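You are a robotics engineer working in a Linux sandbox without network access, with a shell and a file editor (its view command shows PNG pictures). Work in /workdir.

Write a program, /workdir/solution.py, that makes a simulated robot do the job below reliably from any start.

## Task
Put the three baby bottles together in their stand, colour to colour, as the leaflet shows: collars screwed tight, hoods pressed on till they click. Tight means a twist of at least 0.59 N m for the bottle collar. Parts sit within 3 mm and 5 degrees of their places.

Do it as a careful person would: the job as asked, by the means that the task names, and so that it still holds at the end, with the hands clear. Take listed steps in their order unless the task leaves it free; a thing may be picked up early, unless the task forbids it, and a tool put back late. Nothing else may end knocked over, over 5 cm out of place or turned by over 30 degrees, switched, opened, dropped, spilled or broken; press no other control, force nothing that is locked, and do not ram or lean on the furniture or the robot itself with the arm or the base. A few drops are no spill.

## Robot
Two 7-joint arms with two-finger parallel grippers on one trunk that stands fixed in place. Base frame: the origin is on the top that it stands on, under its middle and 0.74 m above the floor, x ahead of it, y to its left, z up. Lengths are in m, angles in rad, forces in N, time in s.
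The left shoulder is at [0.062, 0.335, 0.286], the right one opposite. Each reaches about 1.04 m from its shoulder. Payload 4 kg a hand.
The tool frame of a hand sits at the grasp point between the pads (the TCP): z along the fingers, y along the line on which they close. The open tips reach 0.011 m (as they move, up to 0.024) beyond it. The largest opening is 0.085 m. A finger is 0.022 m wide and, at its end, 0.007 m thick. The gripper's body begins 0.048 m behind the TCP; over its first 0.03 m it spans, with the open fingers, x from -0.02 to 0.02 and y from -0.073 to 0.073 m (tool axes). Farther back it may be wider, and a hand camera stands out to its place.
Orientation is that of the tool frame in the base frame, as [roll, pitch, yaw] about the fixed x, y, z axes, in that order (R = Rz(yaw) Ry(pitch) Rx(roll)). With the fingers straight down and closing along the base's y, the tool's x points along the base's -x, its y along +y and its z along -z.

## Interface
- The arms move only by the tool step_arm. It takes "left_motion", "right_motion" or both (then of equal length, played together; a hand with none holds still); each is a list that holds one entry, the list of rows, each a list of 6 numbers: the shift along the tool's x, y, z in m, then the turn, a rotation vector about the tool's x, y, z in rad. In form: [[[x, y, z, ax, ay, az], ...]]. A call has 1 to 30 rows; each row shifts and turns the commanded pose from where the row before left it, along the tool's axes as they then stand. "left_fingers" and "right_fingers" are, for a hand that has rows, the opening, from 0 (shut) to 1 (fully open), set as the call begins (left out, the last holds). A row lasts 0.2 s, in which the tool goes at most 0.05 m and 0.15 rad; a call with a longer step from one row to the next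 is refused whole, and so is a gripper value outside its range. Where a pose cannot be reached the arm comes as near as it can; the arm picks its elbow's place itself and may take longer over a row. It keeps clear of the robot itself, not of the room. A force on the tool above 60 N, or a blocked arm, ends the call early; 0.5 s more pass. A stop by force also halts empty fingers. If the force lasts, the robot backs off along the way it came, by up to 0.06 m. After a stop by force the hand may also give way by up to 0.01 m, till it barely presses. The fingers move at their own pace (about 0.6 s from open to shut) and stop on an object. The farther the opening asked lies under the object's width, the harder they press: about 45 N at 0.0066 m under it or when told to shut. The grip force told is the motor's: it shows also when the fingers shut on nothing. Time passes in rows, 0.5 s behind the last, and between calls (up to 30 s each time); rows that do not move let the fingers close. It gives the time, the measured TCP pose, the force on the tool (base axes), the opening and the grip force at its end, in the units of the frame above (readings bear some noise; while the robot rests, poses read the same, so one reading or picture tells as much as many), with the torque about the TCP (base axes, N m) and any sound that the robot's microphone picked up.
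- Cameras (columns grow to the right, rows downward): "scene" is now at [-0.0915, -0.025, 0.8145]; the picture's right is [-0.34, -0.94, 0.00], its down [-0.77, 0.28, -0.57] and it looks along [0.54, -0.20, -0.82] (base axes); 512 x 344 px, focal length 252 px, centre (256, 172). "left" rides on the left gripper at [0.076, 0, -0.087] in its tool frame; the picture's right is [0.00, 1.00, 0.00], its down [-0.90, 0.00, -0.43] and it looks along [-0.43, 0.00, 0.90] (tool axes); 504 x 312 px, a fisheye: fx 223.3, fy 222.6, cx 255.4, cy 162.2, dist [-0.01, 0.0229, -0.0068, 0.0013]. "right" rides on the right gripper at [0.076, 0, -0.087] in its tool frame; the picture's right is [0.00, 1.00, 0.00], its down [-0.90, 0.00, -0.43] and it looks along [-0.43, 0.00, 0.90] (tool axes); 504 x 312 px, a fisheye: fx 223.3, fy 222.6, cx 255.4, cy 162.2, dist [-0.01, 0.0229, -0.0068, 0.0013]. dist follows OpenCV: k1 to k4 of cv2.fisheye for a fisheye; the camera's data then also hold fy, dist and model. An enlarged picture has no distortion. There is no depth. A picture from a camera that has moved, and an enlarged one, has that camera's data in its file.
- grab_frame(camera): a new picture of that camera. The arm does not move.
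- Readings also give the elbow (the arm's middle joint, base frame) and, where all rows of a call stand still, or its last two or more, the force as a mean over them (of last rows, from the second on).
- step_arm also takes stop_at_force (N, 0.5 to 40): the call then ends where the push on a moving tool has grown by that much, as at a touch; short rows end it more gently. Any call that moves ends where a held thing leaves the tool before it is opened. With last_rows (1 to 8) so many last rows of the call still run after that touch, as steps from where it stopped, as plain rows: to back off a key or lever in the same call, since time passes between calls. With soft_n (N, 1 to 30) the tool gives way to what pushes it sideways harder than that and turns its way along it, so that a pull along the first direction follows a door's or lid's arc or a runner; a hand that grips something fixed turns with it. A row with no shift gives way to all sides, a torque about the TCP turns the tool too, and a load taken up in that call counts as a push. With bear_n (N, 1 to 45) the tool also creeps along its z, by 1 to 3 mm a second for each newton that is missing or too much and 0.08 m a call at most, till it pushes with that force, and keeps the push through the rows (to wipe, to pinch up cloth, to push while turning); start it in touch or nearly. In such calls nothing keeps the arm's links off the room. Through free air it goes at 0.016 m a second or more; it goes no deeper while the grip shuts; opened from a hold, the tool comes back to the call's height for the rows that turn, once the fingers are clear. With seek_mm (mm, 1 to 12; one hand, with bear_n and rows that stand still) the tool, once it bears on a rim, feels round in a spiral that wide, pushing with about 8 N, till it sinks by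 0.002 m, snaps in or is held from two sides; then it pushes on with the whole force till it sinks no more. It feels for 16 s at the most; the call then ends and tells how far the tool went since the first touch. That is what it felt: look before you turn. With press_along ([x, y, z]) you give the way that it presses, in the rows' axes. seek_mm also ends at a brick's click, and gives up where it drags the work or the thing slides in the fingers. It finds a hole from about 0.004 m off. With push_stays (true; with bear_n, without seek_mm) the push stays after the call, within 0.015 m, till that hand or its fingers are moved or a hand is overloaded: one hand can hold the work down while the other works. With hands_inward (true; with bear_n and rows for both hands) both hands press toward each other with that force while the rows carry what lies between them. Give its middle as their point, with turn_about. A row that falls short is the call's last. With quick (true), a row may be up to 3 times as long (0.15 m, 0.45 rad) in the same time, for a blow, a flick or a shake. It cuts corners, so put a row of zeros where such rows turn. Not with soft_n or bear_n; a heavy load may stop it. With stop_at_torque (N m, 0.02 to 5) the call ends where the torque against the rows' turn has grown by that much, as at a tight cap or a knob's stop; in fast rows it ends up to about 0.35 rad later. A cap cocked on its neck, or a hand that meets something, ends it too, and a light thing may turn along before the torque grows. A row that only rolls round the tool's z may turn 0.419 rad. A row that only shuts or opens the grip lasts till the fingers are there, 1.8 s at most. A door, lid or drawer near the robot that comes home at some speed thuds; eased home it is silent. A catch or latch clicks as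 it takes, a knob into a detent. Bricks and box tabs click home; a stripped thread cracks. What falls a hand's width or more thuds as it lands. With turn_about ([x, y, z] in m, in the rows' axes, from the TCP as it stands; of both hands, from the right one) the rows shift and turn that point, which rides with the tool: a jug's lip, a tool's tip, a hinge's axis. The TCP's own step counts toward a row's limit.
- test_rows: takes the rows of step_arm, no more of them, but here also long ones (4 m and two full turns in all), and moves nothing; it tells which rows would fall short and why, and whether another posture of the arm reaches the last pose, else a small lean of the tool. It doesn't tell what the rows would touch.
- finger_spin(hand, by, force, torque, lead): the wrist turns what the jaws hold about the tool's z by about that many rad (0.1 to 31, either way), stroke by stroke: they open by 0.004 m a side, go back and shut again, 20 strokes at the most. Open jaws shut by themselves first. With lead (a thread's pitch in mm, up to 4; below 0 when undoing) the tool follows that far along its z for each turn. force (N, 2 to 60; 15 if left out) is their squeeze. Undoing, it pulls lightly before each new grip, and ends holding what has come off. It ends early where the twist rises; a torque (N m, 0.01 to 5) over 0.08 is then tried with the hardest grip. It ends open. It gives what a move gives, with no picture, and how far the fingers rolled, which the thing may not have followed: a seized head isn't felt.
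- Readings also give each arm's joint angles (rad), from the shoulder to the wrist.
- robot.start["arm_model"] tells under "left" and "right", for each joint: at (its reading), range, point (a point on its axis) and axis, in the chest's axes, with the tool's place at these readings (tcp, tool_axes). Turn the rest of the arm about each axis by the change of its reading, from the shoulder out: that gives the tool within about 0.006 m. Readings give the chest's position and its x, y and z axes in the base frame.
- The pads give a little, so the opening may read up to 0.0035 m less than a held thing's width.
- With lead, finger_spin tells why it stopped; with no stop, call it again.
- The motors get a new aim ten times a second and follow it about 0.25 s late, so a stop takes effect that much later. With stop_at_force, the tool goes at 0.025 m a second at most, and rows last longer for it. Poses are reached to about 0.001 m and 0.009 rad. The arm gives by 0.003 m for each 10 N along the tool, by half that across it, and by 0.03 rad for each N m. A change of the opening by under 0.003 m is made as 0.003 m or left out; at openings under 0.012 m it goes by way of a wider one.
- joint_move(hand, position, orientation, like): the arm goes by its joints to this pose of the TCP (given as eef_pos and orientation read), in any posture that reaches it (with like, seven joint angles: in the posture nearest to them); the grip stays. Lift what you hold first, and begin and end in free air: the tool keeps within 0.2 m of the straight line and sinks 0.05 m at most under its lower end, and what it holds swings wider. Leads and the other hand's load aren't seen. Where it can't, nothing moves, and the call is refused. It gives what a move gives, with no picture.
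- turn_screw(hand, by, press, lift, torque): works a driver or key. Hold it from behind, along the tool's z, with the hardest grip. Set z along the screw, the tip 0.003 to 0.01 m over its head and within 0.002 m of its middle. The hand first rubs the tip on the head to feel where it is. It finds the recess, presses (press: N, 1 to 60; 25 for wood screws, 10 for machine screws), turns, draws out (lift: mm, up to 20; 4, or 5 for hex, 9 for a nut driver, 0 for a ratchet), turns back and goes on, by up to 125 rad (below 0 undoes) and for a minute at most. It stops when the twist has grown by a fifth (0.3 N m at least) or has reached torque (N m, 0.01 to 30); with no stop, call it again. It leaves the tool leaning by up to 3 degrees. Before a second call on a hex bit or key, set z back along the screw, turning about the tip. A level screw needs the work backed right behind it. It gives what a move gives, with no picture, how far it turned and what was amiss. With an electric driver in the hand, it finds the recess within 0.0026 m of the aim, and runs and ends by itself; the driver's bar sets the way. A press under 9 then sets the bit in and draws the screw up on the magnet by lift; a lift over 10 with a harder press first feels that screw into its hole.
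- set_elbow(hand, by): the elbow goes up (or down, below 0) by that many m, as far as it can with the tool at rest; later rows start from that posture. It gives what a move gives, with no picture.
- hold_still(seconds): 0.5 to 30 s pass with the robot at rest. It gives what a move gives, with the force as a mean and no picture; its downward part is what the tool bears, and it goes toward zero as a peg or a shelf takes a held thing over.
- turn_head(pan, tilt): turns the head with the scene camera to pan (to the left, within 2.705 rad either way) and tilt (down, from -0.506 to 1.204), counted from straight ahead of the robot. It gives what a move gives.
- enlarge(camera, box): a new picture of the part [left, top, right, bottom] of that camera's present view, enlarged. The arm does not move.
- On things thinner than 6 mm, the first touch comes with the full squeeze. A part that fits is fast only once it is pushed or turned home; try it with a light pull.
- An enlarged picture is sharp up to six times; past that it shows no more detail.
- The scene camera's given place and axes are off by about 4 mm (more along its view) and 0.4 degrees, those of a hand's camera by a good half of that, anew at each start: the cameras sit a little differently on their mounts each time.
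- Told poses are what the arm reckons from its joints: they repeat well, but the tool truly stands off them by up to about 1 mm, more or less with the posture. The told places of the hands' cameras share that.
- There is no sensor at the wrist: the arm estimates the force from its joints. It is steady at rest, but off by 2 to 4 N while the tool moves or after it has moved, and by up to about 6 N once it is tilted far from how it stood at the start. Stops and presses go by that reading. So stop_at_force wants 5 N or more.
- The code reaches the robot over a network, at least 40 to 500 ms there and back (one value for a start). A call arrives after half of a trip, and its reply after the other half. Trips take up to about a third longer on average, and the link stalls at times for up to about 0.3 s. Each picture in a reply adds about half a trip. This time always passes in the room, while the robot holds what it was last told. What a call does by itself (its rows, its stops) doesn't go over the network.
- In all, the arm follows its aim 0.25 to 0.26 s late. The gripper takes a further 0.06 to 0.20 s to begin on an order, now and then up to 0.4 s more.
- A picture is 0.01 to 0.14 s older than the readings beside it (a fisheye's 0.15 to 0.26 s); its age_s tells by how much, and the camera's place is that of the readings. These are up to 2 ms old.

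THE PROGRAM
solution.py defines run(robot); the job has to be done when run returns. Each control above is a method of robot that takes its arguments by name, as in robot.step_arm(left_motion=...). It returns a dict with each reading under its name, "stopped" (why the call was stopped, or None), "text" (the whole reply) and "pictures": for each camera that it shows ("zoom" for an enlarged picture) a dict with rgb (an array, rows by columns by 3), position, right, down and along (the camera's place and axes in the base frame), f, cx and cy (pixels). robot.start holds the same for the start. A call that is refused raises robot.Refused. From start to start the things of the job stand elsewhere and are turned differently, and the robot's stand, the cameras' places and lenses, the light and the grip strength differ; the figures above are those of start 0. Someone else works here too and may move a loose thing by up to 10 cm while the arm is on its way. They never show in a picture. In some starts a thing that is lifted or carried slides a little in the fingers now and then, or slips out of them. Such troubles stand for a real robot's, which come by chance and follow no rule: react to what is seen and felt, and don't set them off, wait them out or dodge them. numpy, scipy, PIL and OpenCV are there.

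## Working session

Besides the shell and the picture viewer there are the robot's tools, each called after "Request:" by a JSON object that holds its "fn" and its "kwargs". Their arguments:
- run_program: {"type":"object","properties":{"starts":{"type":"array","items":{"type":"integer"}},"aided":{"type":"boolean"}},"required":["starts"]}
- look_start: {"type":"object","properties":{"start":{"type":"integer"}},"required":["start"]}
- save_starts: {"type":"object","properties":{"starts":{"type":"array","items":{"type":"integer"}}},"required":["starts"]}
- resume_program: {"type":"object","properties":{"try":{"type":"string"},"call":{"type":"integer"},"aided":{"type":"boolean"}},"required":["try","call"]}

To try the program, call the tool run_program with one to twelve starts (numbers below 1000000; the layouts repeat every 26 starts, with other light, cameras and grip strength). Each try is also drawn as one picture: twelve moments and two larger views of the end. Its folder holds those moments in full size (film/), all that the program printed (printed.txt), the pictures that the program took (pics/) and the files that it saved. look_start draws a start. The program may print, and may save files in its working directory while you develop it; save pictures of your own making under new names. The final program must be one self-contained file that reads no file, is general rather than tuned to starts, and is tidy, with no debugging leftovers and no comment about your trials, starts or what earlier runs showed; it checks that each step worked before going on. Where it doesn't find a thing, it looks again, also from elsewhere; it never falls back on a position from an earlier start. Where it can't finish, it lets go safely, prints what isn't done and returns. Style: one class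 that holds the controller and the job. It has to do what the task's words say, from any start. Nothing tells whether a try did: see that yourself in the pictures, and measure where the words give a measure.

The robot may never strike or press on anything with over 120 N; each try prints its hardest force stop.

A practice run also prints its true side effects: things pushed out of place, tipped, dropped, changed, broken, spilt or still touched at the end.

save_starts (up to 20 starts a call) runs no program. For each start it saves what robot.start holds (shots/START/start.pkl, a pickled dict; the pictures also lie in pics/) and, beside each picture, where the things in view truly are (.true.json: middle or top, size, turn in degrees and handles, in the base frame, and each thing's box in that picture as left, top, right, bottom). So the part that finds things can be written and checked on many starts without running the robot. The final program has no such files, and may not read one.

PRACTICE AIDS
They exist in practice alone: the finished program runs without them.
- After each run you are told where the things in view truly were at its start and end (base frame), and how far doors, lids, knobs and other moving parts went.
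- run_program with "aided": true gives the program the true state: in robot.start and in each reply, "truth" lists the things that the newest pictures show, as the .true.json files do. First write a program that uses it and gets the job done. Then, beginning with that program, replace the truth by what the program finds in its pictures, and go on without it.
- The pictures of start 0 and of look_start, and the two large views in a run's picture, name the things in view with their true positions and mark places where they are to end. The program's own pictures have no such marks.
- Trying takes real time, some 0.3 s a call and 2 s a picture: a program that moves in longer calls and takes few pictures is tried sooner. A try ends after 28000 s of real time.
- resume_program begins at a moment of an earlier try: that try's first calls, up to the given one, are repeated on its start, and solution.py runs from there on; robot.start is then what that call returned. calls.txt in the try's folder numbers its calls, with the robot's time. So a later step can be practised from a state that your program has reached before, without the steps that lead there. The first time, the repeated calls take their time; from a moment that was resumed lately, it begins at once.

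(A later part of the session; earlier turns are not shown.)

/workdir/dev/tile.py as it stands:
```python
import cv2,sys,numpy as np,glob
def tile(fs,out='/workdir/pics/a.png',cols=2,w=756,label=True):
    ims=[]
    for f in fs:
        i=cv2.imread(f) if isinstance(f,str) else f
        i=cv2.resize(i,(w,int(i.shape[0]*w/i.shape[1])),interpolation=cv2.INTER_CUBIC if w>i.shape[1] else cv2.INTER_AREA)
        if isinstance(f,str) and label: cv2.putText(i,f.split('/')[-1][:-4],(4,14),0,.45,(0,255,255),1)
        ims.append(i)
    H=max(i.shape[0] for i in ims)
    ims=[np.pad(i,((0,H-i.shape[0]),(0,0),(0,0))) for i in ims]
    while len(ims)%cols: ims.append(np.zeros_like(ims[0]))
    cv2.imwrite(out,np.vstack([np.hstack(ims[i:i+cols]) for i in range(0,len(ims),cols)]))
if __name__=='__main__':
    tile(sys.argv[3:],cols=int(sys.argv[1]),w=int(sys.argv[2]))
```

Request:
{"fn": "run_program", "kwargs": {"starts": [26,27,28,29,30,31,32,33,34,35,36,37], "aided": true}}

```text
start 26: the program ran to its end; ended at 30 s after 19 calls; force stops 0; side effects: none; picture: runs/018_start26/film.png
truly, at the start (base frame, m): bottle stand middle [0.62, -0.128, 0.017], turned -2.0 degrees; baby bottle middle [0.888, -0.185, 0.055], turned -145.0 degrees; bottle teat middle [0.691, -0.246, 0.021], turned -16.0 degrees; baby bottle middle [0.582, -0.246, 0.055], turned -159.0 degrees; bottle teat middle [0.667, -0.022, 0.021], turned -94.0 degrees; baby bottle middle [0.799, -0.141, 0.055], turned 64.0 degrees; bottle teat middle [0.766, -0.296, 0.021], turned 157.0 degrees; bottle collar middle [0.263, -0.255, 0.009], turned -45.0 degrees; bottle hood middle [0.436, -0.151, 0.022], turned 85.0 degrees; bottle collar middle [0.441, -0.068, 0.009], turned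 20.0 degrees; bottle hood middle [0.246, -0.114, 0.022], turned -140.0 degrees; bottle collar middle [0.341, 0.058, 0.009], turned -179.0 degrees; bottle hood middle [0.362, -0.206, 0.022], turned 56.0 degrees; bottle leaflet middle [0.665, 0.14, 0.133], turned 6.0 degrees
truly, at the end (base frame, m): bottle stand middle [0.62, -0.128, 0.017], turned -2.0 degrees; baby bottle middle [0.888, -0.185, 0.055], turned -145.0 degrees; bottle teat middle [0.691, -0.246, 0.021], turned -16.0 degrees; baby bottle middle [0.582, -0.246, 0.055], turned -159.0 degrees; bottle teat middle [0.667, -0.022, 0.021], turned -94.0 degrees; baby bottle middle [0.799, -0.141, 0.055], turned 64.0 degrees; bottle teat middle [0.766, -0.296, 0.021], turned 157.0 degrees; bottle collar middle [0.263, -0.255, 0.009], turned -45.0 degrees; bottle hood middle [0.436, -0.151, 0.022], turned 85.0 degrees; bottle collar middle [0.441, -0.068, 0.009], turned 20.0 degrees; bottle hood middle [0.246, -0.114, 0.022], turned -140.0 degrees; bottle collar middle [0.341, 0.058, 0.009], turned -179.0 degrees; bottle hood middle [0.362, -0.206, 0.022], turned 56.0 degrees
left -0.54 [0.51, 0.0, -0.031, 0.349, -0.002, 1.902, -0.002] [0.3574, 0.149, 0.8071] 14.1
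right 0.19 [0.421, -0.007, 0.232, 0.358, -0.002, 1.899, 0.0] [0.4018, -0.2634, 0.8073] 25.4

start 27: the program ran to its end; ended at 29 s after 19 calls; force stops 0; side effects: none; picture: runs/018_start27/film.png
truly, at the start (base frame, m): bottle stand middle [0.218, -0.056, 0.017], turned -88.0 degrees; baby bottle middle [0.231, -0.388, 0.055], turned 173.0 degrees; bottle teat middle [0.31, -0.159, 0.021], turned 179.0 degrees; baby bottle middle [0.202, -0.263, 0.055], turned -56.0 degrees; bottle teat middle [0.121, -0.208, 0.021], turned -8.0 degrees; baby bottle middle [0.327, -0.255, 0.055], turned -92.0 degrees; bottle teat middle [0.023, -0.243, 0.021], turned -95.0 degrees; bottle collar middle [0.031, 0.178, 0.009], turned -41.0 degrees; bottle hood middle [0.117, 0.047, 0.022], turned 77.0 degrees; bottle collar middle [0.265, 0.227, 0.009], turned 92.0 degrees; bottle hood middle [0.383, 0.15, 0.022], turned -91.0 degrees; bottle collar middle [0.216, 0.157, 0.009], turned -106.0 degrees; bottle hood middle [0.138, 0.164, 0.022], turned 130.0 degrees; bottle leaflet middle [0.477, -0.186, 0.133], turned -93.0 degrees; mirror pane middle [0.36, -0.638, 0.093], turned 0.0 degrees
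truly, at the end (base frame, m): bottle stand middle [0.218, -0.056, 0.017], turned -88.0 degrees; baby bottle middle [0.231, -0.388, 0.055], turned 173.0 degrees; bottle teat middle [0.31, -0.159, 0.021], turned 179.0 degrees; baby bottle middle [0.202, -0.263, 0.055], turned -56.0 degrees; bottle teat middle [0.121, -0.208, 0.021], turned -8.0 degrees; baby bottle middle [0.327, -0.255, 0.055], turned -92.0 degrees; bottle teat middle [0.023, -0.243, 0.021], turned -95.0 degrees; bottle collar middle [0.031, 0.178, 0.009], turned -41.0 degrees; bottle hood middle [0.117, 0.047, 0.022], turned 77.0 degrees; bottle collar middle [0.265, 0.227, 0.009], turned 92.0 degrees; bottle hood middle [0.383, 0.15, 0.022], turned -91.0 degrees; bottle collar middle [0.216, 0.157, 0.009], turned -106.0 degrees; bottle hood middle [0.138, 0.164, 0.022], turned 130.0 degrees
left -0.57 [0.475, 0.003, -0.093, 0.346, -0.007, 1.902, 0.003] [0.3525, 0.1397, 0.807] 13.8
right 0.1 [-0.028, 0.005, -0.129, 0.344, -0.002, 1.902, 0.002] [0.4062, -0.293, 0.8072] 25.6

start 28: the program ran to its end; ended at 34 s after 19 calls; force stops 0; side effects: none; picture: runs/018_start28/film.png
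truly, at the start (base frame, m): bottle stand middle [0.429, 0.206, 0.017], turned 54.0 degrees; baby bottle middle [0.481, 0.431, 0.055], turned 161.0 degrees; bottle teat middle [0.535, 0.352, 0.021], turned -149.0 degrees; baby bottle middle [0.372, 0.338, 0.055], turned -101.0 degrees; bottle teat middle [0.603, 0.414, 0.021], turned 78.0 degrees; baby bottle middle [0.739, 0.298, 0.055], turned 108.0 degrees; bottle teat middle [0.675, 0.181, 0.021], turned -148.0 degrees; bottle collar middle [0.279, -0.083, 0.009], turned 74.0 degrees; bottle hood middle [0.231, 0.034, 0.022], turned 135.0 degrees; bottle collar middle [0.217, 0.127, 0.009], turned 49.0 degrees; bottle hood middle [0.082, 0.107, 0.022], turned 71.0 degrees; bottle collar middle [0.155, 0.192, 0.009], turned -85.0 degrees; bottle hood middle [0.404, -0.018, 0.022], turned 142.0 degrees; bottle leaflet middle [0.292, 0.506, 0.133], turned 38.0 degrees; mirror pane middle [0.727, 0.741, 0.093], turned 135.0 degrees; slotted block middle [0.728, 0.743, 0.015], turned 135.0 degrees
truly, at the end (base frame, m): bottle stand middle [0.429, 0.206, 0.017], turned 54.0 degrees; baby bottle middle [0.481, 0.431, 0.055], turned 161.0 degrees; bottle teat middle [0.535, 0.352, 0.021], turned -149.0 degrees; baby bottle middle [0.372, 0.338, 0.055], turned -101.0 degrees; bottle teat middle [0.603, 0.414, 0.021], turned 78.0 degrees; baby bottle middle [0.739, 0.298, 0.055], turned 108.0 degrees; bottle teat middle [0.675, 0.181, 0.021], turned -148.0 degrees; bottle collar middle [0.279, -0.083, 0.009], turned 74.0 degrees; bottle hood middle [0.231, 0.034, 0.022], turned 135.0 degrees; bottle collar middle [0.217, 0.127, 0.009], turned 49.0 degrees; bottle hood middle [0.082, 0.107, 0.022], turned 71.0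 degrees; bottle collar middle [0.155, 0.192, 0.009], turned -85.0 degrees; bottle hood middle [0.404, -0.018, 0.022], turned 142.0 degrees
left 0.53 [-0.3, 0.003, 0.243, 0.339, -0.014, 1.911, 0.003] [0.3623, 0.5053, 0.8078] 14.3
right 0.77 [0.763, -0.007, 0.002, 0.367, -0.007, 1.887, 0.005] [0.31, -0.0865, 0.8074] 26.3

start 29: the program ran to its end; ended at 27 s after 19 calls; force stops 0; side effects: none; picture: runs/018_start29/film.png
truly, at the start (base frame, m): bottle stand middle [0.238, -0.18, 0.017], turned -90.0 degrees; baby bottle middle [0.151, -0.218, 0.055], turned 177.0 degrees; bottle teat middle [0.125, -0.042, 0.021], turned 133.0 degrees; baby bottle middle [0.332, -0.358, 0.055], turned -172.0 degrees; bottle teat middle [0.194, -0.016, 0.021], turned 153.0 degrees; baby bottle middle [0.021, -0.227, 0.055], turned -72.0 degrees; bottle teat middle [0.06, -0.095, 0.021], turned -130.0 degrees; bottle collar middle [0.232, 0.306, 0.009], turned 167.0 degrees; bottle hood middle [0.154, 0.064, 0.022], turned -105.0 degrees; bottle collar middle [0.464, 0.245, 0.009], turned -47.0 degrees; bottle hood middle [0.31, 0.102, 0.022], turned 131.0 degrees; bottle collar middle [0.032, 0.175, 0.009], turned -16.0 degrees; bottle hood middle [0.266, 0.206, 0.022], turned 31.0 degrees; mirror pane middle [0.36, -0.588, 0.093], turned 0.0 degrees; bottle leaflet middle [0.492, -0.141, 0.133], turned -93.0 degrees; slotted block middle [0.36, -0.59, 0.015], turned 0.0 degrees
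truly, at the end (base frame, m): bottle stand middle [0.238, -0.18, 0.017], turned -90.0 degrees; baby bottle middle [0.151, -0.218, 0.055], turned 177.0 degrees; bottle teat middle [0.125, -0.042, 0.021], turned 133.0 degrees; baby bottle middle [0.332, -0.358, 0.055], turned -172.0 degrees; bottle teat middle [0.194, -0.016, 0.021], turned 153.0 degrees; baby bottle middle [0.021, -0.227, 0.055], turned -72.0 degrees; bottle teat middle [0.06, -0.095, 0.021], turned -130.0 degrees; bottle collar middle [0.232, 0.306, 0.009], turned 167.0 degrees; bottle hood middle [0.154, 0.064, 0.022], turned -105.0 degrees; bottle collar middle [0.464, 0.245, 0.009], turned -47.0 degrees; bottle hood middle [0.31, 0.102, 0.022], turned 131.0 degrees; bottle collar middle [0.032, 0.175, 0.009], turned -16.0 degrees; bottle hood middle [0.266, 0.206, 0.022], turned 31.0 degrees
left -0.54 [0.387, 0.01, -0.159, 0.332, 0.0, 1.909, -0.003] [0.3576, 0.1486, 0.8076] 13.3
right -0.21 [0.035, -0.003, 0.237, 0.351, 0.01, 1.906, -0.002] [0.4014, -0.4022, 0.8069] 24.8

start 30: the program ran to its end; ended at 31 s after 19 calls; force stops 0; side effects: none; picture: runs/018_start30/film.png
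truly, at the start (base frame, m): bottle stand middle [0.581, -0.094, 0.017], turned 17.0 degrees; baby bottle middle [0.631, -0.302, 0.055], turned 90.0 degrees; bottle teat middle [0.371, -0.233, 0.021], turned 73.0 degrees; baby bottle middle [0.852, -0.079, 0.055], turned -92.0 degrees; bottle teat middle [0.557, -0.21, 0.021], turned -49.0 degrees; baby bottle middle [0.78, -0.069, 0.055], turned 99.0 degrees; bottle teat middle [0.767, -0.273, 0.021], turned 151.0 degrees; bottle collar middle [0.337, 0.02, 0.009], turned 59.0 degrees; bottle hood middle [0.41, -0.333, 0.022], turned -161.0 degrees; bottle collar middle [0.398, -0.15, 0.009], turned -80.0 degrees; bottle hood middle [0.435, -0.247, 0.022], turned 171.0 degrees; bottle collar middle [0.521, -0.293, 0.009], turned -26.0 degrees; bottle hood middle [0.313, -0.304, 0.022], turned 145.0 degrees; bottle leaflet middle [0.647, 0.159, 0.133], turned 3.0 degrees
truly, at the end (base frame, m): bottle stand middle [0.581, -0.094, 0.017], turned 17.0 degrees; baby bottle middle [0.631, -0.302, 0.055], turned 90.0 degrees; bottle teat middle [0.371, -0.233, 0.021], turned 73.0 degrees; baby bottle middle [0.852, -0.079, 0.055], turned -92.0 degrees; bottle teat middle [0.557, -0.21, 0.021], turned -49.0 degrees; baby bottle middle [0.78, -0.069, 0.055], turned 99.0 degrees; bottle teat middle [0.767, -0.273, 0.021], turned 151.0 degrees; bottle collar middle [0.337, 0.02, 0.009], turned 59.0 degrees; bottle hood middle [0.41, -0.333, 0.022], turned -161.0 degrees; bottle collar middle [0.398, -0.15, 0.009], turned -80.0 degrees; bottle hood middle [0.435, -0.247, 0.022], turned 171.0 degrees; bottle collar middle [0.521, -0.293, 0.009], turned -26.0 degrees; bottle hood middle [0.313, -0.304, 0.022], turned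 145.0 degrees
left -0.54 [0.496, -0.007, -0.044, 0.363, -0.003, 1.89, -0.002] [0.3577, 0.1494, 0.8077] 14.0
right -0.12 [0.101, 0.0, 0.22, 0.344, 0.005, 1.909, 0.0] [0.406, -0.3714, 0.8075] 26.3

start 31: the program ran to its end; ended at 28 s after 19 calls; force stops 0; side effects: none; picture: runs/018_start31/film.png
truly, at the start (base frame, m): bottle stand middle [0.299, 0.583, 0.017], turned 75.0 degrees; baby bottle middle [0.346, 0.855, 0.055], turned -1.0 degrees; bottle teat middle [0.328, 0.783, 0.021], turned -173.0 degrees; baby bottle middle [0.478, 0.55, 0.055], turned 173.0 degrees; bottle teat middle [0.508, 0.635, 0.021], turned -101.0 degrees; baby bottle middle [0.259, 0.793, 0.055], turned 157.0 degrees; bottle teat middle [0.412, 0.65, 0.021], turned -134.0 degrees; bottle collar middle [0.193, 0.36, 0.009], turned 52.0 degrees; bottle hood middle [0.334, 0.324, 0.022], turned -63.0 degrees; bottle collar middle [0.484, 0.244, 0.009], turned 3.0 degrees; bottle hood middle [0.23, 0.248, 0.022], turned -43.0 degrees; bottle collar middle [0.477, 0.411, 0.009], turned 30.0 degrees; bottle hood middle [0.556, 0.351, 0.022], turned -8.0 degrees
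truly, at the end (base frame, m): bottle stand middle [0.299, 0.583, 0.017], turned 75.0 degrees; baby bottle middle [0.346, 0.855, 0.055], turned -1.0 degrees; bottle teat middle [0.328, 0.783, 0.021], turned -173.0 degrees; baby bottle middle [0.478, 0.55, 0.055], turned 173.0 degrees; bottle teat middle [0.508, 0.635, 0.021], turned -101.0 degrees; baby bottle middle [0.259, 0.793, 0.055], turned 157.0 degrees; bottle teat middle [0.412, 0.65, 0.021], turned -134.0 degrees; bottle collar middle [0.193, 0.36, 0.009], turned 52.0 degrees; bottle hood middle [0.334, 0.324, 0.022], turned -63.0 degrees; bottle collar middle [0.484, 0.244, 0.009], turned 3.0 degrees; bottle hood middle [0.23, 0.248, 0.022], turned -43.0 degrees; bottle collar middle [0.477, 0.411, 0.009], turned 30.0 degrees; bottle hood middle [0.556, 0.351, 0.022], turned -8.0 degrees
left 0.52 [-0.351, -0.007, 0.166, 0.36, 0.0, 1.897, 0.0] [0.3632, 0.5014, 0.8071] 13.2
right 0.85 [0.836, 0.003, -0.017, 0.344, 0.009, 1.904, 0.002] [0.2899, -0.0677, 0.8072] 24.3

start 32: the program ran to its end; ended at 28 s after 19 calls; force stops 0; side effects: none; picture: runs/018_start32/film.png
truly, at the start (base frame, m): bottle stand middle [0.215, -0.04, 0.017], turned -90.0 degrees; baby bottle middle [0.186, -0.333, 0.055], turned 175.0 degrees; bottle teat middle [0.136, -0.061, 0.021], turned -21.0 degrees; baby bottle middle [0.32, -0.055, 0.055], turned -161.0 degrees; bottle teat middle [0.072, -0.082, 0.021], turned 30.0 degrees; baby bottle middle [0.263, -0.262, 0.055], turned -65.0 degrees; bottle teat middle [0.052, -0.179, 0.021], turned -15.0 degrees; bottle collar middle [0.023, 0.193, 0.009], turned 179.0 degrees; bottle hood middle [0.206, 0.18, 0.022], turned -75.0 degrees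; bottle collar middle [0.308, 0.22, 0.009], turned -21.0 degrees; bottle hood middle [0.148, 0.254, 0.022], turned 156.0 degrees; bottle collar middle [0.301, 0.312, 0.009], turned -74.0 degrees; bottle hood middle [0.115, 0.118, 0.022], turned -69.0 degrees; bottle leaflet middle [0.475, 0.025, 0.133], turned -87.0 degrees; mirror pane middle [0.36, -0.588, 0.093], turned 0.0 degrees
truly, at the end (base frame, m): bottle stand middle [0.215, -0.04, 0.017], turned -90.0 degrees; baby bottle middle [0.186, -0.333, 0.055], turned 175.0 degrees; bottle teat middle [0.136, -0.061, 0.021], turned -21.0 degrees; baby bottle middle [0.32, -0.055, 0.055], turned -161.0 degrees; bottle teat middle [0.072, -0.082, 0.021], turned 30.0 degrees; baby bottle middle [0.263, -0.262, 0.055], turned -65.0 degrees; bottle teat middle [0.052, -0.179, 0.021], turned -15.0 degrees; bottle collar middle [0.023, 0.193, 0.009], turned 179.0 degrees; bottle hood middle [0.206, 0.18, 0.022], turned -75.0 degrees; bottle collar middle [0.308, 0.22, 0.009], turned -21.0 degrees; bottle hood middle [0.148, 0.254, 0.022], turned 156.0 degrees; bottle collar middle [0.301, 0.312, 0.009], turned -74.0 degrees; bottle hood middle [0.115, 0.118, 0.022], turned -69.0 degrees
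left -0.45 [0.264, 0.01, -0.201, 0.333, 0.016, 1.908, -0.003] [0.3734, 0.1774, 0.8077] 13.7
right 0.29 [0.091, 0.005, -0.204, 0.346, 0.01, 1.899, 0.002] [0.3941, -0.2309, 0.8076] 25.1

start 33: the program ran to its end; ended at 27 s after 19 calls; force stops 0; side effects: none; picture: runs/018_start33/film.png
truly, at the start (base frame, m): bottle stand middle [0.185, 0.34, 0.017], turned 90.0 degrees; baby bottle middle [0.079, 0.459, 0.055], turned 63.0 degrees; bottle teat middle [0.282, 0.4, 0.021], turned 109.0 degrees; baby bottle middle [0.178, 0.525, 0.055], turned -71.0 degrees; bottle teat middle [0.319, 0.493, 0.021], turned 60.0 degrees; baby bottle middle [0.175, 0.652, 0.055], turned 8.0 degrees; bottle teat middle [0.248, 0.529, 0.021], turned 23.0 degrees; bottle collar middle [0.373, 0.299, 0.009], turned 65.0 degrees; bottle hood middle [0.003, 0.126, 0.022], turned 108.0 degrees; bottle collar middle [0.105, 0.203, 0.009], turned 93.0 degrees; bottle hood middle [0.291, 0.194, 0.022], turned -151.0 degrees; bottle collar middle [0.332, 0.009, 0.009], turned -40.0 degrees; bottle hood middle [0.145, 0.049, 0.022], turned -12.0 degrees
truly, at the end (base frame, m): bottle stand middle [0.185, 0.34, 0.017], turned 90.0 degrees; baby bottle middle [0.079, 0.459, 0.055], turned 63.0 degrees; bottle teat middle [0.282, 0.4, 0.021], turned 109.0 degrees; baby bottle middle [0.178, 0.525, 0.055], turned -71.0 degrees; bottle teat middle [0.319, 0.493, 0.021], turned 60.0 degrees; baby bottle middle [0.175, 0.652, 0.055], turned 8.0 degrees; bottle teat middle [0.248, 0.529, 0.021], turned 23.0 degrees; bottle collar middle [0.373, 0.299, 0.009], turned 65.0 degrees; bottle hood middle [0.003, 0.126, 0.022], turned 108.0 degrees; bottle collar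 middle [0.105, 0.203, 0.009], turned 93.0 degrees; bottle hood middle [0.291, 0.194, 0.022], turned -151.0 degrees; bottle collar middle [0.332, 0.009, 0.009], turned -40.0 degrees; bottle hood middle [0.145, 0.049, 0.022], turned -12.0 degrees
left 0.62 [-0.475, 0.0, 0.141, 0.346, 0.007, 1.906, 0.002] [0.3442, 0.5321, 0.8075] 12.9
right 0.88 [0.901, 0.003, 0.026, 0.342, -0.009, 1.906, 0.003] [0.2802, -0.06, 0.8075] 23.8

start 34: the program ran to its end; ended at 36 s after 19 calls; force stops 0; side effects: none; picture: runs/018_start34/film.png
truly, at the start (base frame, m): bottle stand middle [0.544, -0.131, 0.017], turned -180.0 degrees; baby bottle middle [0.754, -0.026, 0.055], turned 44.0 degrees; bottle teat middle [0.28, -0.138, 0.021], turned -137.0 degrees; baby bottle middle [0.757, -0.188, 0.055], turned 26.0 degrees; bottle teat middle [0.664, -0.234, 0.021], turned -78.0 degrees; baby bottle middle [0.473, -0.244, 0.055], turned -42.0 degrees; bottle teat middle [0.608, -0.02, 0.021], turned 81.0 degrees; bottle collar middle [0.186, -0.22, 0.009], turned -47.0 degrees; bottle hood middle [0.264, -0.225, 0.022], turned 168.0 degrees; bottle collar middle [0.192, -0.135, 0.009], turned -129.0 degrees; bottle hood middle [0.115, -0.115, 0.022], turned 9.0 degrees; bottle collar middle [0.499, -0.031, 0.009], turned 115.0 degrees; bottle hood middle [0.251, 0.086, 0.022], turned -86.0 degrees; bottle leaflet middle [0.517, 0.161, 0.133], turned -4.0 degrees
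truly, at the end (base frame, m): bottle stand middle [0.544, -0.131, 0.017], turned -180.0 degrees; baby bottle middle [0.754, -0.026, 0.055], turned 44.0 degrees; bottle teat middle [0.28, -0.138, 0.021], turned -137.0 degrees; baby bottle middle [0.757, -0.188, 0.055], turned 26.0 degrees; bottle teat middle [0.664, -0.234, 0.021], turned -78.0 degrees; baby bottle middle [0.473, -0.244, 0.055], turned -42.0 degrees; bottle teat middle [0.608, -0.02, 0.021], turned 81.0 degrees; bottle collar middle [0.186, -0.22, 0.009], turned -47.0 degrees; bottle hood middle [0.264, -0.225, 0.022], turned 168.0 degrees; bottle collar middle [0.192, -0.135, 0.009], turned -129.0 degrees; bottle hood middle [0.115, -0.115, 0.022], turned 9.0 degrees; bottle collar middle [0.499, -0.031, 0.009], turned 115.0 degrees; bottle hood middle [0.251, 0.086, 0.022], turned -86.0 degrees
left -0.5 [0.328, 0.0, -0.166, 0.354, -0.002, 1.892, -0.002] [0.3662, 0.1628, 0.8075] 15.2
right 0.19 [0.026, 0.01, -0.168, 0.337, 0.002, 1.906, 0.0] [0.4026, -0.2626, 0.8075] 27.6

start 35: the program ran to its end; ended at 32 s after 19 calls; force stops 0; side effects: none; picture: runs/018_start35/film.png
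truly, at the start (base frame, m): bottle stand middle [0.212, -0.055, 0.017], turned -87.0 degrees; baby bottle middle [0.308, -0.324, 0.055], turned -140.0 degrees; bottle teat middle [0.057, -0.199, 0.021], turned 129.0 degrees; baby bottle middle [0.201, -0.265, 0.055], turned -177.0 degrees; bottle teat middle [0.203, 0.142, 0.021], turned 13.0 degrees; baby bottle middle [0.314, -0.138, 0.055], turned 179.0 degrees; bottle teat middle [0.052, 0.119, 0.021], turned 144.0 degrees; bottle collar middle [0.121, 0.076, 0.009], turned -104.0 degrees; bottle hood middle [0.292, 0.136, 0.022], turned 54.0 degrees; bottle collar middle [0.383, 0.192, 0.009], turned 119.0 degrees; bottle hood middle [0.156, 0.295, 0.022], turned 58.0 degrees; bottle collar middle [0.328, 0.053, 0.009], turned 135.0 degrees; bottle hood middle [0.132, 0.185, 0.022], turned 92.0 degrees; bottle leaflet middle [0.506, -0.095, 0.133], turned -86.0 degrees
truly, at the end (base frame, m): bottle stand middle [0.212, -0.055, 0.017], turned -87.0 degrees; baby bottle middle [0.308, -0.324, 0.055], turned -140.0 degrees; bottle teat middle [0.057, -0.199, 0.021], turned 129.0 degrees; baby bottle middle [0.201, -0.265, 0.055], turned -177.0 degrees; bottle teat middle [0.203, 0.142, 0.021], turned 13.0 degrees; baby bottle middle [0.314, -0.138, 0.055], turned 179.0 degrees; bottle teat middle [0.052, 0.119, 0.021], turned 144.0 degrees; bottle collar middle [0.121, 0.076, 0.009], turned -104.0 degrees; bottle hood middle [0.292, 0.136, 0.022], turned 54.0 degrees; bottle collar middle [0.383, 0.192, 0.009], turned 119.0 degrees; bottle hood middle [0.156, 0.295, 0.022], turned 58.0 degrees; bottle collar middle [0.328, 0.053, 0.009], turned 135.0 degrees; bottle hood middle [0.132, 0.185, 0.022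], turned 92.0 degrees
left -0.11 [-0.119, 0.003, -0.239, 0.349, 0.016, 1.897, -0.003] [0.4059, 0.2914, 0.807] 14.6
right 0.44 [0.225, 0.009, -0.22, 0.337, 0.005, 1.906, 0.0] [0.3749, -0.1805, 0.8071] 26.5

start 36: the program ran to its end; ended at 34 s after 19 calls; force stops 0; side effects: none; picture: runs/018_start36/film.png
truly, at the start (base frame, m): bottle stand middle [0.725, -0.148, 0.017], turned -169.0 degrees; baby bottle middle [0.834, -0.032, 0.055], turned 106.0 degrees; bottle teat middle [0.545, -0.164, 0.021], turned 122.0 degrees; baby bottle middle [0.578, -0.038, 0.055], turned 89.0 degrees; bottle teat middle [0.408, -0.11, 0.021], turned 80.0 degrees; baby bottle middle [0.878, -0.29, 0.055], turned -178.0 degrees; bottle teat middle [0.475, -0.132, 0.021], turned 144.0 degrees; bottle collar middle [0.458, -0.04, 0.009], turned -163.0 degrees; bottle hood middle [0.19, 0.005, 0.022], turned -46.0 degrees; bottle collar middle [0.486, -0.245, 0.009], turned 83.0 degrees; bottle hood middle [0.376, -0.263, 0.022], turned 81.0 degrees; bottle collar middle [0.42, -0.339, 0.009], turned -16.0 degrees; bottle hood middle [0.377, 0.053, 0.022], turned 112.0 degrees; bottle leaflet middle [0.667, 0.15, 0.133], turned 10.0 degrees
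truly, at the end (base frame, m): bottle stand middle [0.725, -0.148, 0.017], turned -169.0 degrees; baby bottle middle [0.834, -0.032, 0.055], turned 106.0 degrees; bottle teat middle [0.545, -0.164, 0.021], turned 122.0 degrees; baby bottle middle [0.578, -0.038, 0.055], turned 89.0 degrees; bottle teat middle [0.408, -0.11, 0.021], turned 80.0 degrees; baby bottle middle [0.878, -0.29, 0.055], turned -178.0 degrees; bottle teat middle [0.475, -0.132, 0.021], turned 144.0 degrees; bottle collar middle [0.458, -0.04, 0.009], turned -163.0 degrees; bottle hood middle [0.19, 0.005, 0.022], turned -46.0 degrees; bottle collar middle [0.486, -0.245, 0.009], turned 83.0 degrees; bottle hood middle [0.376, -0.263, 0.022], turned 81.0 degrees; bottle collar middle [0.42, -0.339, 0.009], turned -16.0 degrees; bottle hood middle [0.377, 0.053, 0.022], turned 112.0 degrees
left -0.56 [0.428, 0.003, -0.129, 0.349, -0.005, 1.899, -0.002] [0.3544, 0.1429, 0.8074] 14.8
right -0.24 [-0.051, 0.003, 0.183, 0.339, 0.003, 1.913, -0.002] [0.3994, -0.41, 0.8071] 27.3

start 37: the program ran to its end; ended at 31 s after 19 calls; force stops 0; side effects: none; picture: runs/018_start37/film.png
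truly, at the start (base frame, m): bottle stand middle [0.373, -0.498, 0.017], turned 135.0 degrees; baby bottle middle [0.448, -0.42, 0.055], turned -28.0 degrees; bottle teat middle [0.149, -0.034, 0.021], turned 104.0 degrees; baby bottle middle [0.512, -0.339, 0.055], turned 164.0 degrees; bottle teat middle [0.413, -0.231, 0.021], turned 113.0 degrees; baby bottle middle [0.506, -0.485, 0.055], turned 176.0 degrees; bottle teat middle [0.271, -0.521, 0.021], turned -25.0 degrees; bottle collar middle [0.302, -0.125, 0.009], turned 19.0 degrees; bottle hood middle [0.24, -0.185, 0.022], turned -117.0 degrees; bottle collar middle [0.348, -0.332, 0.009], turned -87.0 degrees; bottle hood middle [0.229, 0.074, 0.022], turned 132.0 degrees; bottle collar middle [-0.069, -0.167, 0.009], turned 112.0 degrees; bottle hood middle [0.12, -0.155, 0.022], turned -79.0 degrees; bottle leaflet middle [0.541, -0.138, 0.133], turned -45.0 degrees; mirror pane middle [0.812, -0.585, 0.093], turned 45.0 degrees; slotted block middle [0.813, -0.587, 0.015], turned 45.0 degrees
truly, at the end (base frame, m): bottle stand middle [0.373, -0.498, 0.017], turned 135.0 degrees; baby bottle middle [0.448, -0.42, 0.055], turned -28.0 degrees; bottle teat middle [0.149, -0.034, 0.021], turned 104.0 degrees; baby bottle middle [0.512, -0.339, 0.055], turned 164.0 degrees; bottle teat middle [0.413, -0.231, 0.021], turned 113.0 degrees; baby bottle middle [0.506, -0.485, 0.055], turned 176.0 degrees; bottle teat middle [0.271, -0.521, 0.021], turned -25.0 degrees; bottle collar middle [0.302, -0.125, 0.009], turned 19.0 degrees; bottle hood middle [0.24, -0.185, 0.022], turned -117.0 degrees; bottle collar middle [0.348, -0.332, 0.009], turned -87.0 degrees; bottle hood middle [0.229, 0.074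, 0.022], turned 132.0 degrees; bottle collar middle [-0.069, -0.167, 0.009], turned 112.0 degrees; bottle hood middle [0.12, -0.155, 0.022], turned -79.0 degrees
left -0.66 [0.702, 0.002, 0.038, 0.346, -0.003, 1.906, 0.002] [0.333, 0.1142, 0.8073] 14.2
right -0.44 [-0.211, -0.002, 0.227, 0.344, 0.003, 1.908, 0.002] [0.3757, -0.4775, 0.8079] 26.0
```

Request:
{"fn": "run_program", "kwargs": {"starts": [38,39,40,41,42,43,44], "aided": true}}

```text
start 38: the program ran to its end; ended at 28 s after 19 calls; force stops 0; side effects: none; picture: runs/019_start38/film.png
truly, at the start (base frame, m): bottle stand middle [0.58, -0.146, 0.017], turned -5.0 degrees; baby bottle middle [0.846, -0.294, 0.055], turned 128.0 degrees; bottle teat middle [0.751, -0.226, 0.021], turned -85.0 degrees; baby bottle middle [0.681, -0.051, 0.055], turned 170.0 degrees; bottle teat middle [0.692, -0.28, 0.021], turned 49.0 degrees; baby bottle middle [0.763, -0.128, 0.055], turned -25.0 degrees; bottle teat middle [0.517, -0.315, 0.021], turned -8.0 degrees; bottle collar middle [0.347, -0.342, 0.009], turned -110.0 degrees; bottle hood middle [0.605, -0.302, 0.022], turned 150.0 degrees; bottle collar middle [0.379, -0.04, 0.009], turned 64.0 degrees; bottle hood middle [0.257, -0.345, 0.022], turned 19.0 degrees; bottle collar middle [0.317, -0.17, 0.009], turned 108.0 degrees; bottle hood middle [0.249, 0.077, 0.022], turned 154.0 degrees; bottle leaflet middle [0.668, 0.102, 0.133], turned 3.0 degrees
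truly, at the end (base frame, m): bottle stand middle [0.58, -0.146, 0.017], turned -5.0 degrees; baby bottle middle [0.846, -0.294, 0.055], turned 128.0 degrees; bottle teat middle [0.751, -0.226, 0.021], turned -85.0 degrees; baby bottle middle [0.681, -0.051, 0.055], turned 170.0 degrees; bottle teat middle [0.692, -0.28, 0.021], turned 49.0 degrees; baby bottle middle [0.763, -0.128, 0.055], turned -25.0 degrees; bottle teat middle [0.517, -0.315, 0.021], turned -8.0 degrees; bottle collar middle [0.347, -0.342, 0.009], turned -110.0 degrees; bottle hood middle [0.605, -0.302, 0.022], turned 150.0 degrees; bottle collar middle [0.379, -0.04, 0.009], turned 64.0 degrees; bottle hood middle [0.257, -0.345, 0.022], turned 19.0 degrees; bottle collar middle [0.317, -0.17, 0.009], turned 108.0 degrees; bottle hood middle [0.249, 0.077, 0.022], turned 154.0 degrees
left -0.53 [0.347, 0.007, -0.187, 0.342, 0.005, 1.902, -0.002] [0.3605, 0.1532, 0.8075] 13.6
right 0.06 [-0.134, 0.014, -0.222, 0.33, 0.024, 1.909, -0.007] [0.4086, -0.3064, 0.8076] 24.8

start 39: the program ran to its end; ended at 30 s after 19 calls; force stops 0; side effects: none; picture: runs/019_start39/film.png
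truly, at the start (base frame, m): bottle stand middle [0.218, -0.037, 0.017], turned -91.0 degrees; baby bottle middle [0.243, -0.242, 0.055], turned 53.0 degrees; bottle teat middle [0.086, 0.195, 0.021], turned -131.0 degrees; baby bottle middle [0.136, -0.236, 0.055], turned 79.0 degrees; bottle teat middle [0.304, -0.1, 0.021], turned 132.0 degrees; baby bottle middle [0.083, -0.125, 0.055], turned -30.0 degrees; bottle teat middle [0.272, -0.353, 0.021], turned 160.0 degrees; bottle collar middle [0.301, 0.185, 0.009], turned 143.0 degrees; bottle hood middle [0.335, 0.285, 0.022], turned 11.0 degrees; bottle collar middle [0.216, 0.224, 0.009], turned -27.0 degrees; bottle hood middle [0.307, 0.017, 0.022], turned 96.0 degrees; bottle collar middle [0.121, 0.125, 0.009], turned 23.0 degrees; bottle hood middle [0.117, -0.027, 0.022], turned 21.0 degrees; bottle leaflet middle [0.509, -0.027, 0.133], turned -104.0 degrees; mirror pane middle [0.36, -0.588, 0.093], turned 0.0 degrees; slotted block middle [0.36, -0.59, 0.015], turned 0.0 degrees
truly, at the end (base frame, m): bottle stand middle [0.218, -0.037, 0.017], turned -91.0 degrees; baby bottle middle [0.243, -0.242, 0.055], turned 53.0 degrees; bottle teat middle [0.086, 0.195, 0.021], turned -131.0 degrees; baby bottle middle [0.136, -0.236, 0.055], turned 79.0 degrees; bottle teat middle [0.304, -0.1, 0.021], turned 132.0 degrees; baby bottle middle [0.083, -0.125, 0.055], turned -30.0 degrees; bottle teat middle [0.272, -0.353, 0.021], turned 160.0 degrees; bottle collar middle [0.301, 0.185, 0.009], turned 143.0 degrees; bottle hood middle [0.335, 0.285, 0.022], turned 11.0 degrees; bottle collar middle [0.216, 0.224, 0.009], turned -27.0 degrees; bottle hood middle [0.307, 0.017, 0.022], turned 96.0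 degrees; bottle collar middle [0.121, 0.125, 0.009], turned 23.0 degrees; bottle hood middle [0.117, -0.027, 0.022], turned 21.0 degrees
left -0.57 [0.531, -0.009, -0.031, 0.368, -0.009, 1.887, 0.002] [0.3521, 0.1411, 0.8074] 13.7
right -0.43 [-0.169, -0.003, 0.248, 0.349, 0.017, 1.906, 0.0] [0.3773, -0.4747, 0.8076] 25.3

start 40: the program ran to its end; ended at 28 s after 19 calls; force stops 0; side effects: none; picture: runs/019_start40/film.png
truly, at the start (base frame, m): bottle stand middle [0.58, -0.142, 0.017], turned -1.0 degrees; baby bottle middle [0.915, -0.119, 0.055], turned 23.0 degrees; bottle teat middle [0.821, -0.313, 0.021], turned -162.0 degrees; baby bottle middle [0.623, -0.241, 0.055], turned -41.0 degrees; bottle teat middle [0.414, -0.149, 0.021], turned 17.0 degrees; baby bottle middle [0.763, -0.073, 0.055], turned 42.0 degrees; bottle teat middle [0.685, -0.045, 0.021], turned 61.0 degrees; bottle collar middle [0.277, -0.273, 0.009], turned -9.0 degrees; bottle hood middle [0.321, -0.191, 0.022], turned -36.0 degrees; bottle collar middle [0.32, -0.064, 0.009], turned -62.0 degrees; bottle hood middle [0.601, -0.032, 0.022], turned 173.0 degrees; bottle collar middle [0.449, -0.337, 0.009], turned 162.0 degrees; bottle hood middle [0.207, -0.073, 0.022], turned -101.0 degrees; bottle leaflet middle [0.602, 0.162, 0.133], turned 15.0 degrees
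truly, at the end (base frame, m): bottle stand middle [0.58, -0.142, 0.017], turned -1.0 degrees; baby bottle middle [0.915, -0.119, 0.055], turned 23.0 degrees; bottle teat middle [0.821, -0.313, 0.021], turned -162.0 degrees; baby bottle middle [0.623, -0.241, 0.055], turned -41.0 degrees; bottle teat middle [0.414, -0.149, 0.021], turned 17.0 degrees; baby bottle middle [0.763, -0.073, 0.055], turned 42.0 degrees; bottle teat middle [0.685, -0.045, 0.021], turned 61.0 degrees; bottle collar middle [0.277, -0.273, 0.009], turned -9.0 degrees; bottle hood middle [0.321, -0.191, 0.022], turned -36.0 degrees; bottle collar middle [0.32, -0.064, 0.009], turned -62.0 degrees; bottle hood middle [0.601, -0.032, 0.022], turned 173.0 degrees; bottle collar middle [0.449, -0.337, 0.009], turned 162.0 degrees; bottle hood middle [0.207, -0.073, 0.022], turned -101.0 degrees
left -0.58 [0.414, 0.016, -0.187, 0.323, 0.019, 1.916, -0.002] [0.3512, 0.138, 0.8075] 13.4
right 0.1 [-0.047, 0.01, -0.157, 0.333, 0.007, 1.908, 0.0] [0.4064, -0.2932, 0.8077] 24.7

start 41: the program ran to its end; ended at 37 s after 19 calls; force stops 0; side effects: none; picture: runs/019_start41/film.png
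truly, at the start (base frame, m): bottle stand middle [0.506, 0.405, 0.017], turned 45.0 degrees; baby bottle middle [0.668, 0.682, 0.055], turned -159.0 degrees; bottle teat middle [0.449, 0.508, 0.021], turned 159.0 degrees; baby bottle middle [0.856, 0.457, 0.055], turned -105.0 degrees; bottle teat middle [0.523, 0.275, 0.021], turned -154.0 degrees; baby bottle middle [0.633, 0.551, 0.055], turned 110.0 degrees; bottle teat middle [0.759, 0.492, 0.021], turned 120.0 degrees; bottle collar middle [0.445, 0.087, 0.009], turned 96.0 degrees; bottle hood middle [0.413, 0.438, 0.022], turned -180.0 degrees; bottle collar middle [0.559, 0.15, 0.009], turned -68.0 degrees; bottle hood middle [0.325, 0.329, 0.022], turned 166.0 degrees; bottle collar middle [0.161, 0.26, 0.009], turned 147.0 degrees; bottle hood middle [0.429, 0.226, 0.022], turned -155.0 degrees; bottle leaflet middle [0.348, 0.62, 0.133], turned 46.0 degrees
truly, at the end (base frame, m): bottle stand middle [0.506, 0.405, 0.017], turned 45.0 degrees; baby bottle middle [0.668, 0.682, 0.055], turned -159.0 degrees; bottle teat middle [0.449, 0.508, 0.021], turned 159.0 degrees; baby bottle middle [0.856, 0.457, 0.055], turned -105.0 degrees; bottle teat middle [0.523, 0.275, 0.021], turned -154.0 degrees; baby bottle middle [0.633, 0.551, 0.055], turned 110.0 degrees; bottle teat middle [0.759, 0.492, 0.021], turned 120.0 degrees; bottle collar middle [0.445, 0.087, 0.009], turned 96.0 degrees; bottle hood middle [0.413, 0.438, 0.022], turned -180.0 degrees; bottle collar middle [0.559, 0.15, 0.009], turned -68.0 degrees; bottle hood middle [0.325, 0.329, 0.022], turned 166.0 degrees; bottle collar middle [0.161, 0.26, 0.009], turned 147.0 degrees; bottle hood middle [0.429, 0.226, 0.022], turned -155.0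 degrees
left 0.5 [-0.342, -0.003, 0.162, 0.353, 0.0, 1.902, 0.002] [0.3655, 0.4972, 0.8074] 15.4
right 0.84 [0.857, 0.007, 0.019, 0.337, -0.002, 1.911, 0.002] [0.2917, -0.0694, 0.8071] 27.7

start 42: the program ran to its end; ended at 26 s after 19 calls; force stops 0; side effects: none; picture: runs/019_start42/film.png
truly, at the start (base frame, m): bottle stand middle [0.21, -0.539, 0.017], turned -90.0 degrees; baby bottle middle [0.334, -0.752, 0.055], turned -106.0 degrees; bottle teat middle [0.219, -0.248, 0.021], turned -14.0 degrees; baby bottle middle [0.178, -0.833, 0.055], turned 41.0 degrees; bottle teat middle [0.014, -0.422, 0.021], turned -65.0 degrees; baby bottle middle [0.089, -0.55, 0.055], turned -145.0 degrees; bottle teat middle [0.205, -0.732, 0.021], turned 80.0 degrees; bottle collar middle [0.153, -0.365, 0.009], turned 179.0 degrees; bottle hood middle [0.311, -0.256, 0.022], turned 16.0 degrees; bottle collar middle [0.292, -0.445, 0.009], turned -173.0 degrees; bottle hood middle [0.244, -0.179, 0.022], turned 40.0 degrees; bottle collar middle [0.325, -0.345, 0.009], turned -135.0 degrees; bottle hood middle [0.148, -0.258, 0.022], turned 98.0 degrees; bottle leaflet middle [0.49, -0.487, 0.133], turned -91.0 degrees
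truly, at the end (base frame, m): bottle stand middle [0.21, -0.539, 0.017], turned -90.0 degrees; baby bottle middle [0.334, -0.752, 0.055], turned -106.0 degrees; bottle teat middle [0.219, -0.248, 0.021], turned -14.0 degrees; baby bottle middle [0.178, -0.833, 0.055], turned 41.0 degrees; bottle teat middle [0.014, -0.422, 0.021], turned -65.0 degrees; baby bottle middle [0.089, -0.55, 0.055], turned -145.0 degrees; bottle teat middle [0.205, -0.732, 0.021], turned 80.0 degrees; bottle collar middle [0.153, -0.365, 0.009], turned 179.0 degrees; bottle hood middle [0.311, -0.256, 0.022], turned 16.0 degrees; bottle collar middle [0.292, -0.445, 0.009], turned -173.0 degrees; bottle hood middle [0.244, -0.179, 0.022], turned 40.0 degrees; bottle collar middle [0.325, -0.345, 0.009], turned -135.0 degrees; bottle hood middle [0.148, -0.258, 0.022], turned 98.0 degrees
left -0.9 [0.867, -0.007, -0.024, 0.365, -0.005, 1.888, 0.002] [0.2766, 0.0568, 0.8074] 12.5
right -0.66 [-0.59, 0.002, 0.065, 0.342, 0.002, 1.908, 0.003] [0.3367, -0.5414, 0.8075] 23.6

start 43: the program ran to its end; ended at 31 s after 19 calls; force stops 0; side effects: none; picture: runs/019_start43/film.png
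truly, at the start (base frame, m): bottle stand middle [0.463, -0.513, 0.017], turned -45.0 degrees; baby bottle middle [0.604, -0.742, 0.055], turned -28.0 degrees; bottle teat middle [0.47, -0.638, 0.021], turned -132.0 degrees; baby bottle middle [0.664, -0.585, 0.055], turned -28.0 degrees; bottle teat middle [0.434, -0.689, 0.021], turned 67.0 degrees; baby bottle middle [0.494, -0.416, 0.055], turned 18.0 degrees; bottle teat middle [0.508, -0.758, 0.021], turned -151.0 degrees; bottle collar middle [0.301, -0.429, 0.009], turned 166.0 degrees; bottle hood middle [0.422, -0.168, 0.022], turned -160.0 degrees; bottle collar middle [0.358, -0.345, 0.009], turned 69.0 degrees; bottle hood middle [0.301, -0.244, 0.022], turned -73.0 degrees; bottle collar middle [0.376, -0.607, 0.009], turned 107.0 degrees; bottle hood middle [0.209, -0.41, 0.022], turned 60.0 degrees; bottle leaflet middle [0.709, -0.357, 0.133], turned -53.0 degrees
truly, at the end (base frame, m): bottle stand middle [0.463, -0.513, 0.017], turned -45.0 degrees; baby bottle middle [0.604, -0.742, 0.055], turned -28.0 degrees; bottle teat middle [0.47, -0.638, 0.021], turned -132.0 degrees; baby bottle middle [0.664, -0.585, 0.055], turned -28.0 degrees; bottle teat middle [0.434, -0.689, 0.021], turned 67.0 degrees; baby bottle middle [0.494, -0.416, 0.055], turned 18.0 degrees; bottle teat middle [0.508, -0.758, 0.021], turned -151.0 degrees; bottle collar middle [0.301, -0.429, 0.009], turned 166.0 degrees; bottle hood middle [0.422, -0.168, 0.022], turned -160.0 degrees; bottle collar middle [0.358, -0.345, 0.009], turned 69.0 degrees; bottle hood middle [0.301, -0.244, 0.022], turned -73.0 degrees; bottle collar middle [0.376, -0.607, 0.009], turned 107.0 degrees; bottle hood middle [0.209,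 -0.41, 0.022], turned 60.0 degrees
left -0.87 [0.915, 0.007, 0.045, 0.337, -0.005, 1.911, 0.003] [0.2831, 0.0615, 0.8073] 13.7
right -0.4 [-0.087, 0.003, 0.326, 0.335, -0.007, 1.916, 0.003] [0.3816, -0.466, 0.8076] 25.9

start 44: the program ran to its end; ended at 30 s after 19 calls; force stops 0; side effects: none; picture: runs/019_start44/film.png
truly, at the start (base frame, m): bottle stand middle [0.504, 0.403, 0.017], turned 34.0 degrees; baby bottle middle [0.675, 0.409, 0.055], turned -20.0 degrees; bottle teat middle [0.689, 0.274, 0.021], turned -77.0 degrees; baby bottle middle [0.653, 0.576, 0.055], turned 89.0 degrees; bottle teat middle [0.456, 0.506, 0.021], turned 104.0 degrees; baby bottle middle [0.759, 0.556, 0.055], turned -114.0 degrees; bottle teat middle [0.762, 0.433, 0.021], turned 124.0 degrees; bottle collar middle [0.607, 0.316, 0.009], turned -163.0 degrees; bottle hood middle [0.303, 0.289, 0.022], turned -8.0 degrees; bottle collar middle [0.333, 0.128, 0.009], turned -146.0 degrees; bottle hood middle [0.138, 0.243, 0.022], turned 69.0 degrees; bottle collar middle [0.368, 0.203, 0.009], turned -159.0 degrees; bottle hood middle [0.464, 0.116, 0.022], turned -168.0 degrees; bottle leaflet middle [0.287, 0.536, 0.133], turned 45.0 degrees
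truly, at the end (base frame, m): bottle stand middle [0.504, 0.403, 0.017], turned 34.0 degrees; baby bottle middle [0.675, 0.409, 0.055], turned -20.0 degrees; bottle teat middle [0.689, 0.274, 0.021], turned -77.0 degrees; baby bottle middle [0.653, 0.576, 0.055], turned 89.0 degrees; bottle teat middle [0.456, 0.506, 0.021], turned 104.0 degrees; baby bottle middle [0.759, 0.556, 0.055], turned -114.0 degrees; bottle teat middle [0.762, 0.433, 0.021], turned 124.0 degrees; bottle collar middle [0.607, 0.316, 0.009], turned -163.0 degrees; bottle hood middle [0.303, 0.289, 0.022], turned -8.0 degrees; bottle collar middle [0.333, 0.128, 0.009], turned -146.0 degrees; bottle hood middle [0.138, 0.243, 0.022], turned 69.0 degrees; bottle collar middle [0.368, 0.203, 0.009], turned -159.0 degrees; bottle hood middle [0.464, 0.116, 0.022], turned -168.0 degrees
left 0.62 [-0.394, -0.005, 0.218, 0.354, 0.007, 1.901, 0.0] [0.3445, 0.5309, 0.8076] 13.8
right 0.86 [0.831, 0.002, -0.037, 0.349, 0.005, 1.901, 0.002] [0.2855, -0.0643, 0.8073] 25.2
```

```bash
cd /workdir; python3 - <<'E'
import pickle,numpy as np,cv2,sys
sys.path.insert(0,'dev')
from tile import tile
ims=[]
for s in (27,32,33,37):
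    d=pickle.load(open(f'runs/018_start{s}/data.pkl','rb'))
    ims+=[w['rgb'][...,::-1].copy() for w in d['wrist']]
tile(ims,cols=2,w=756)
E
```

```text
(no output)
```

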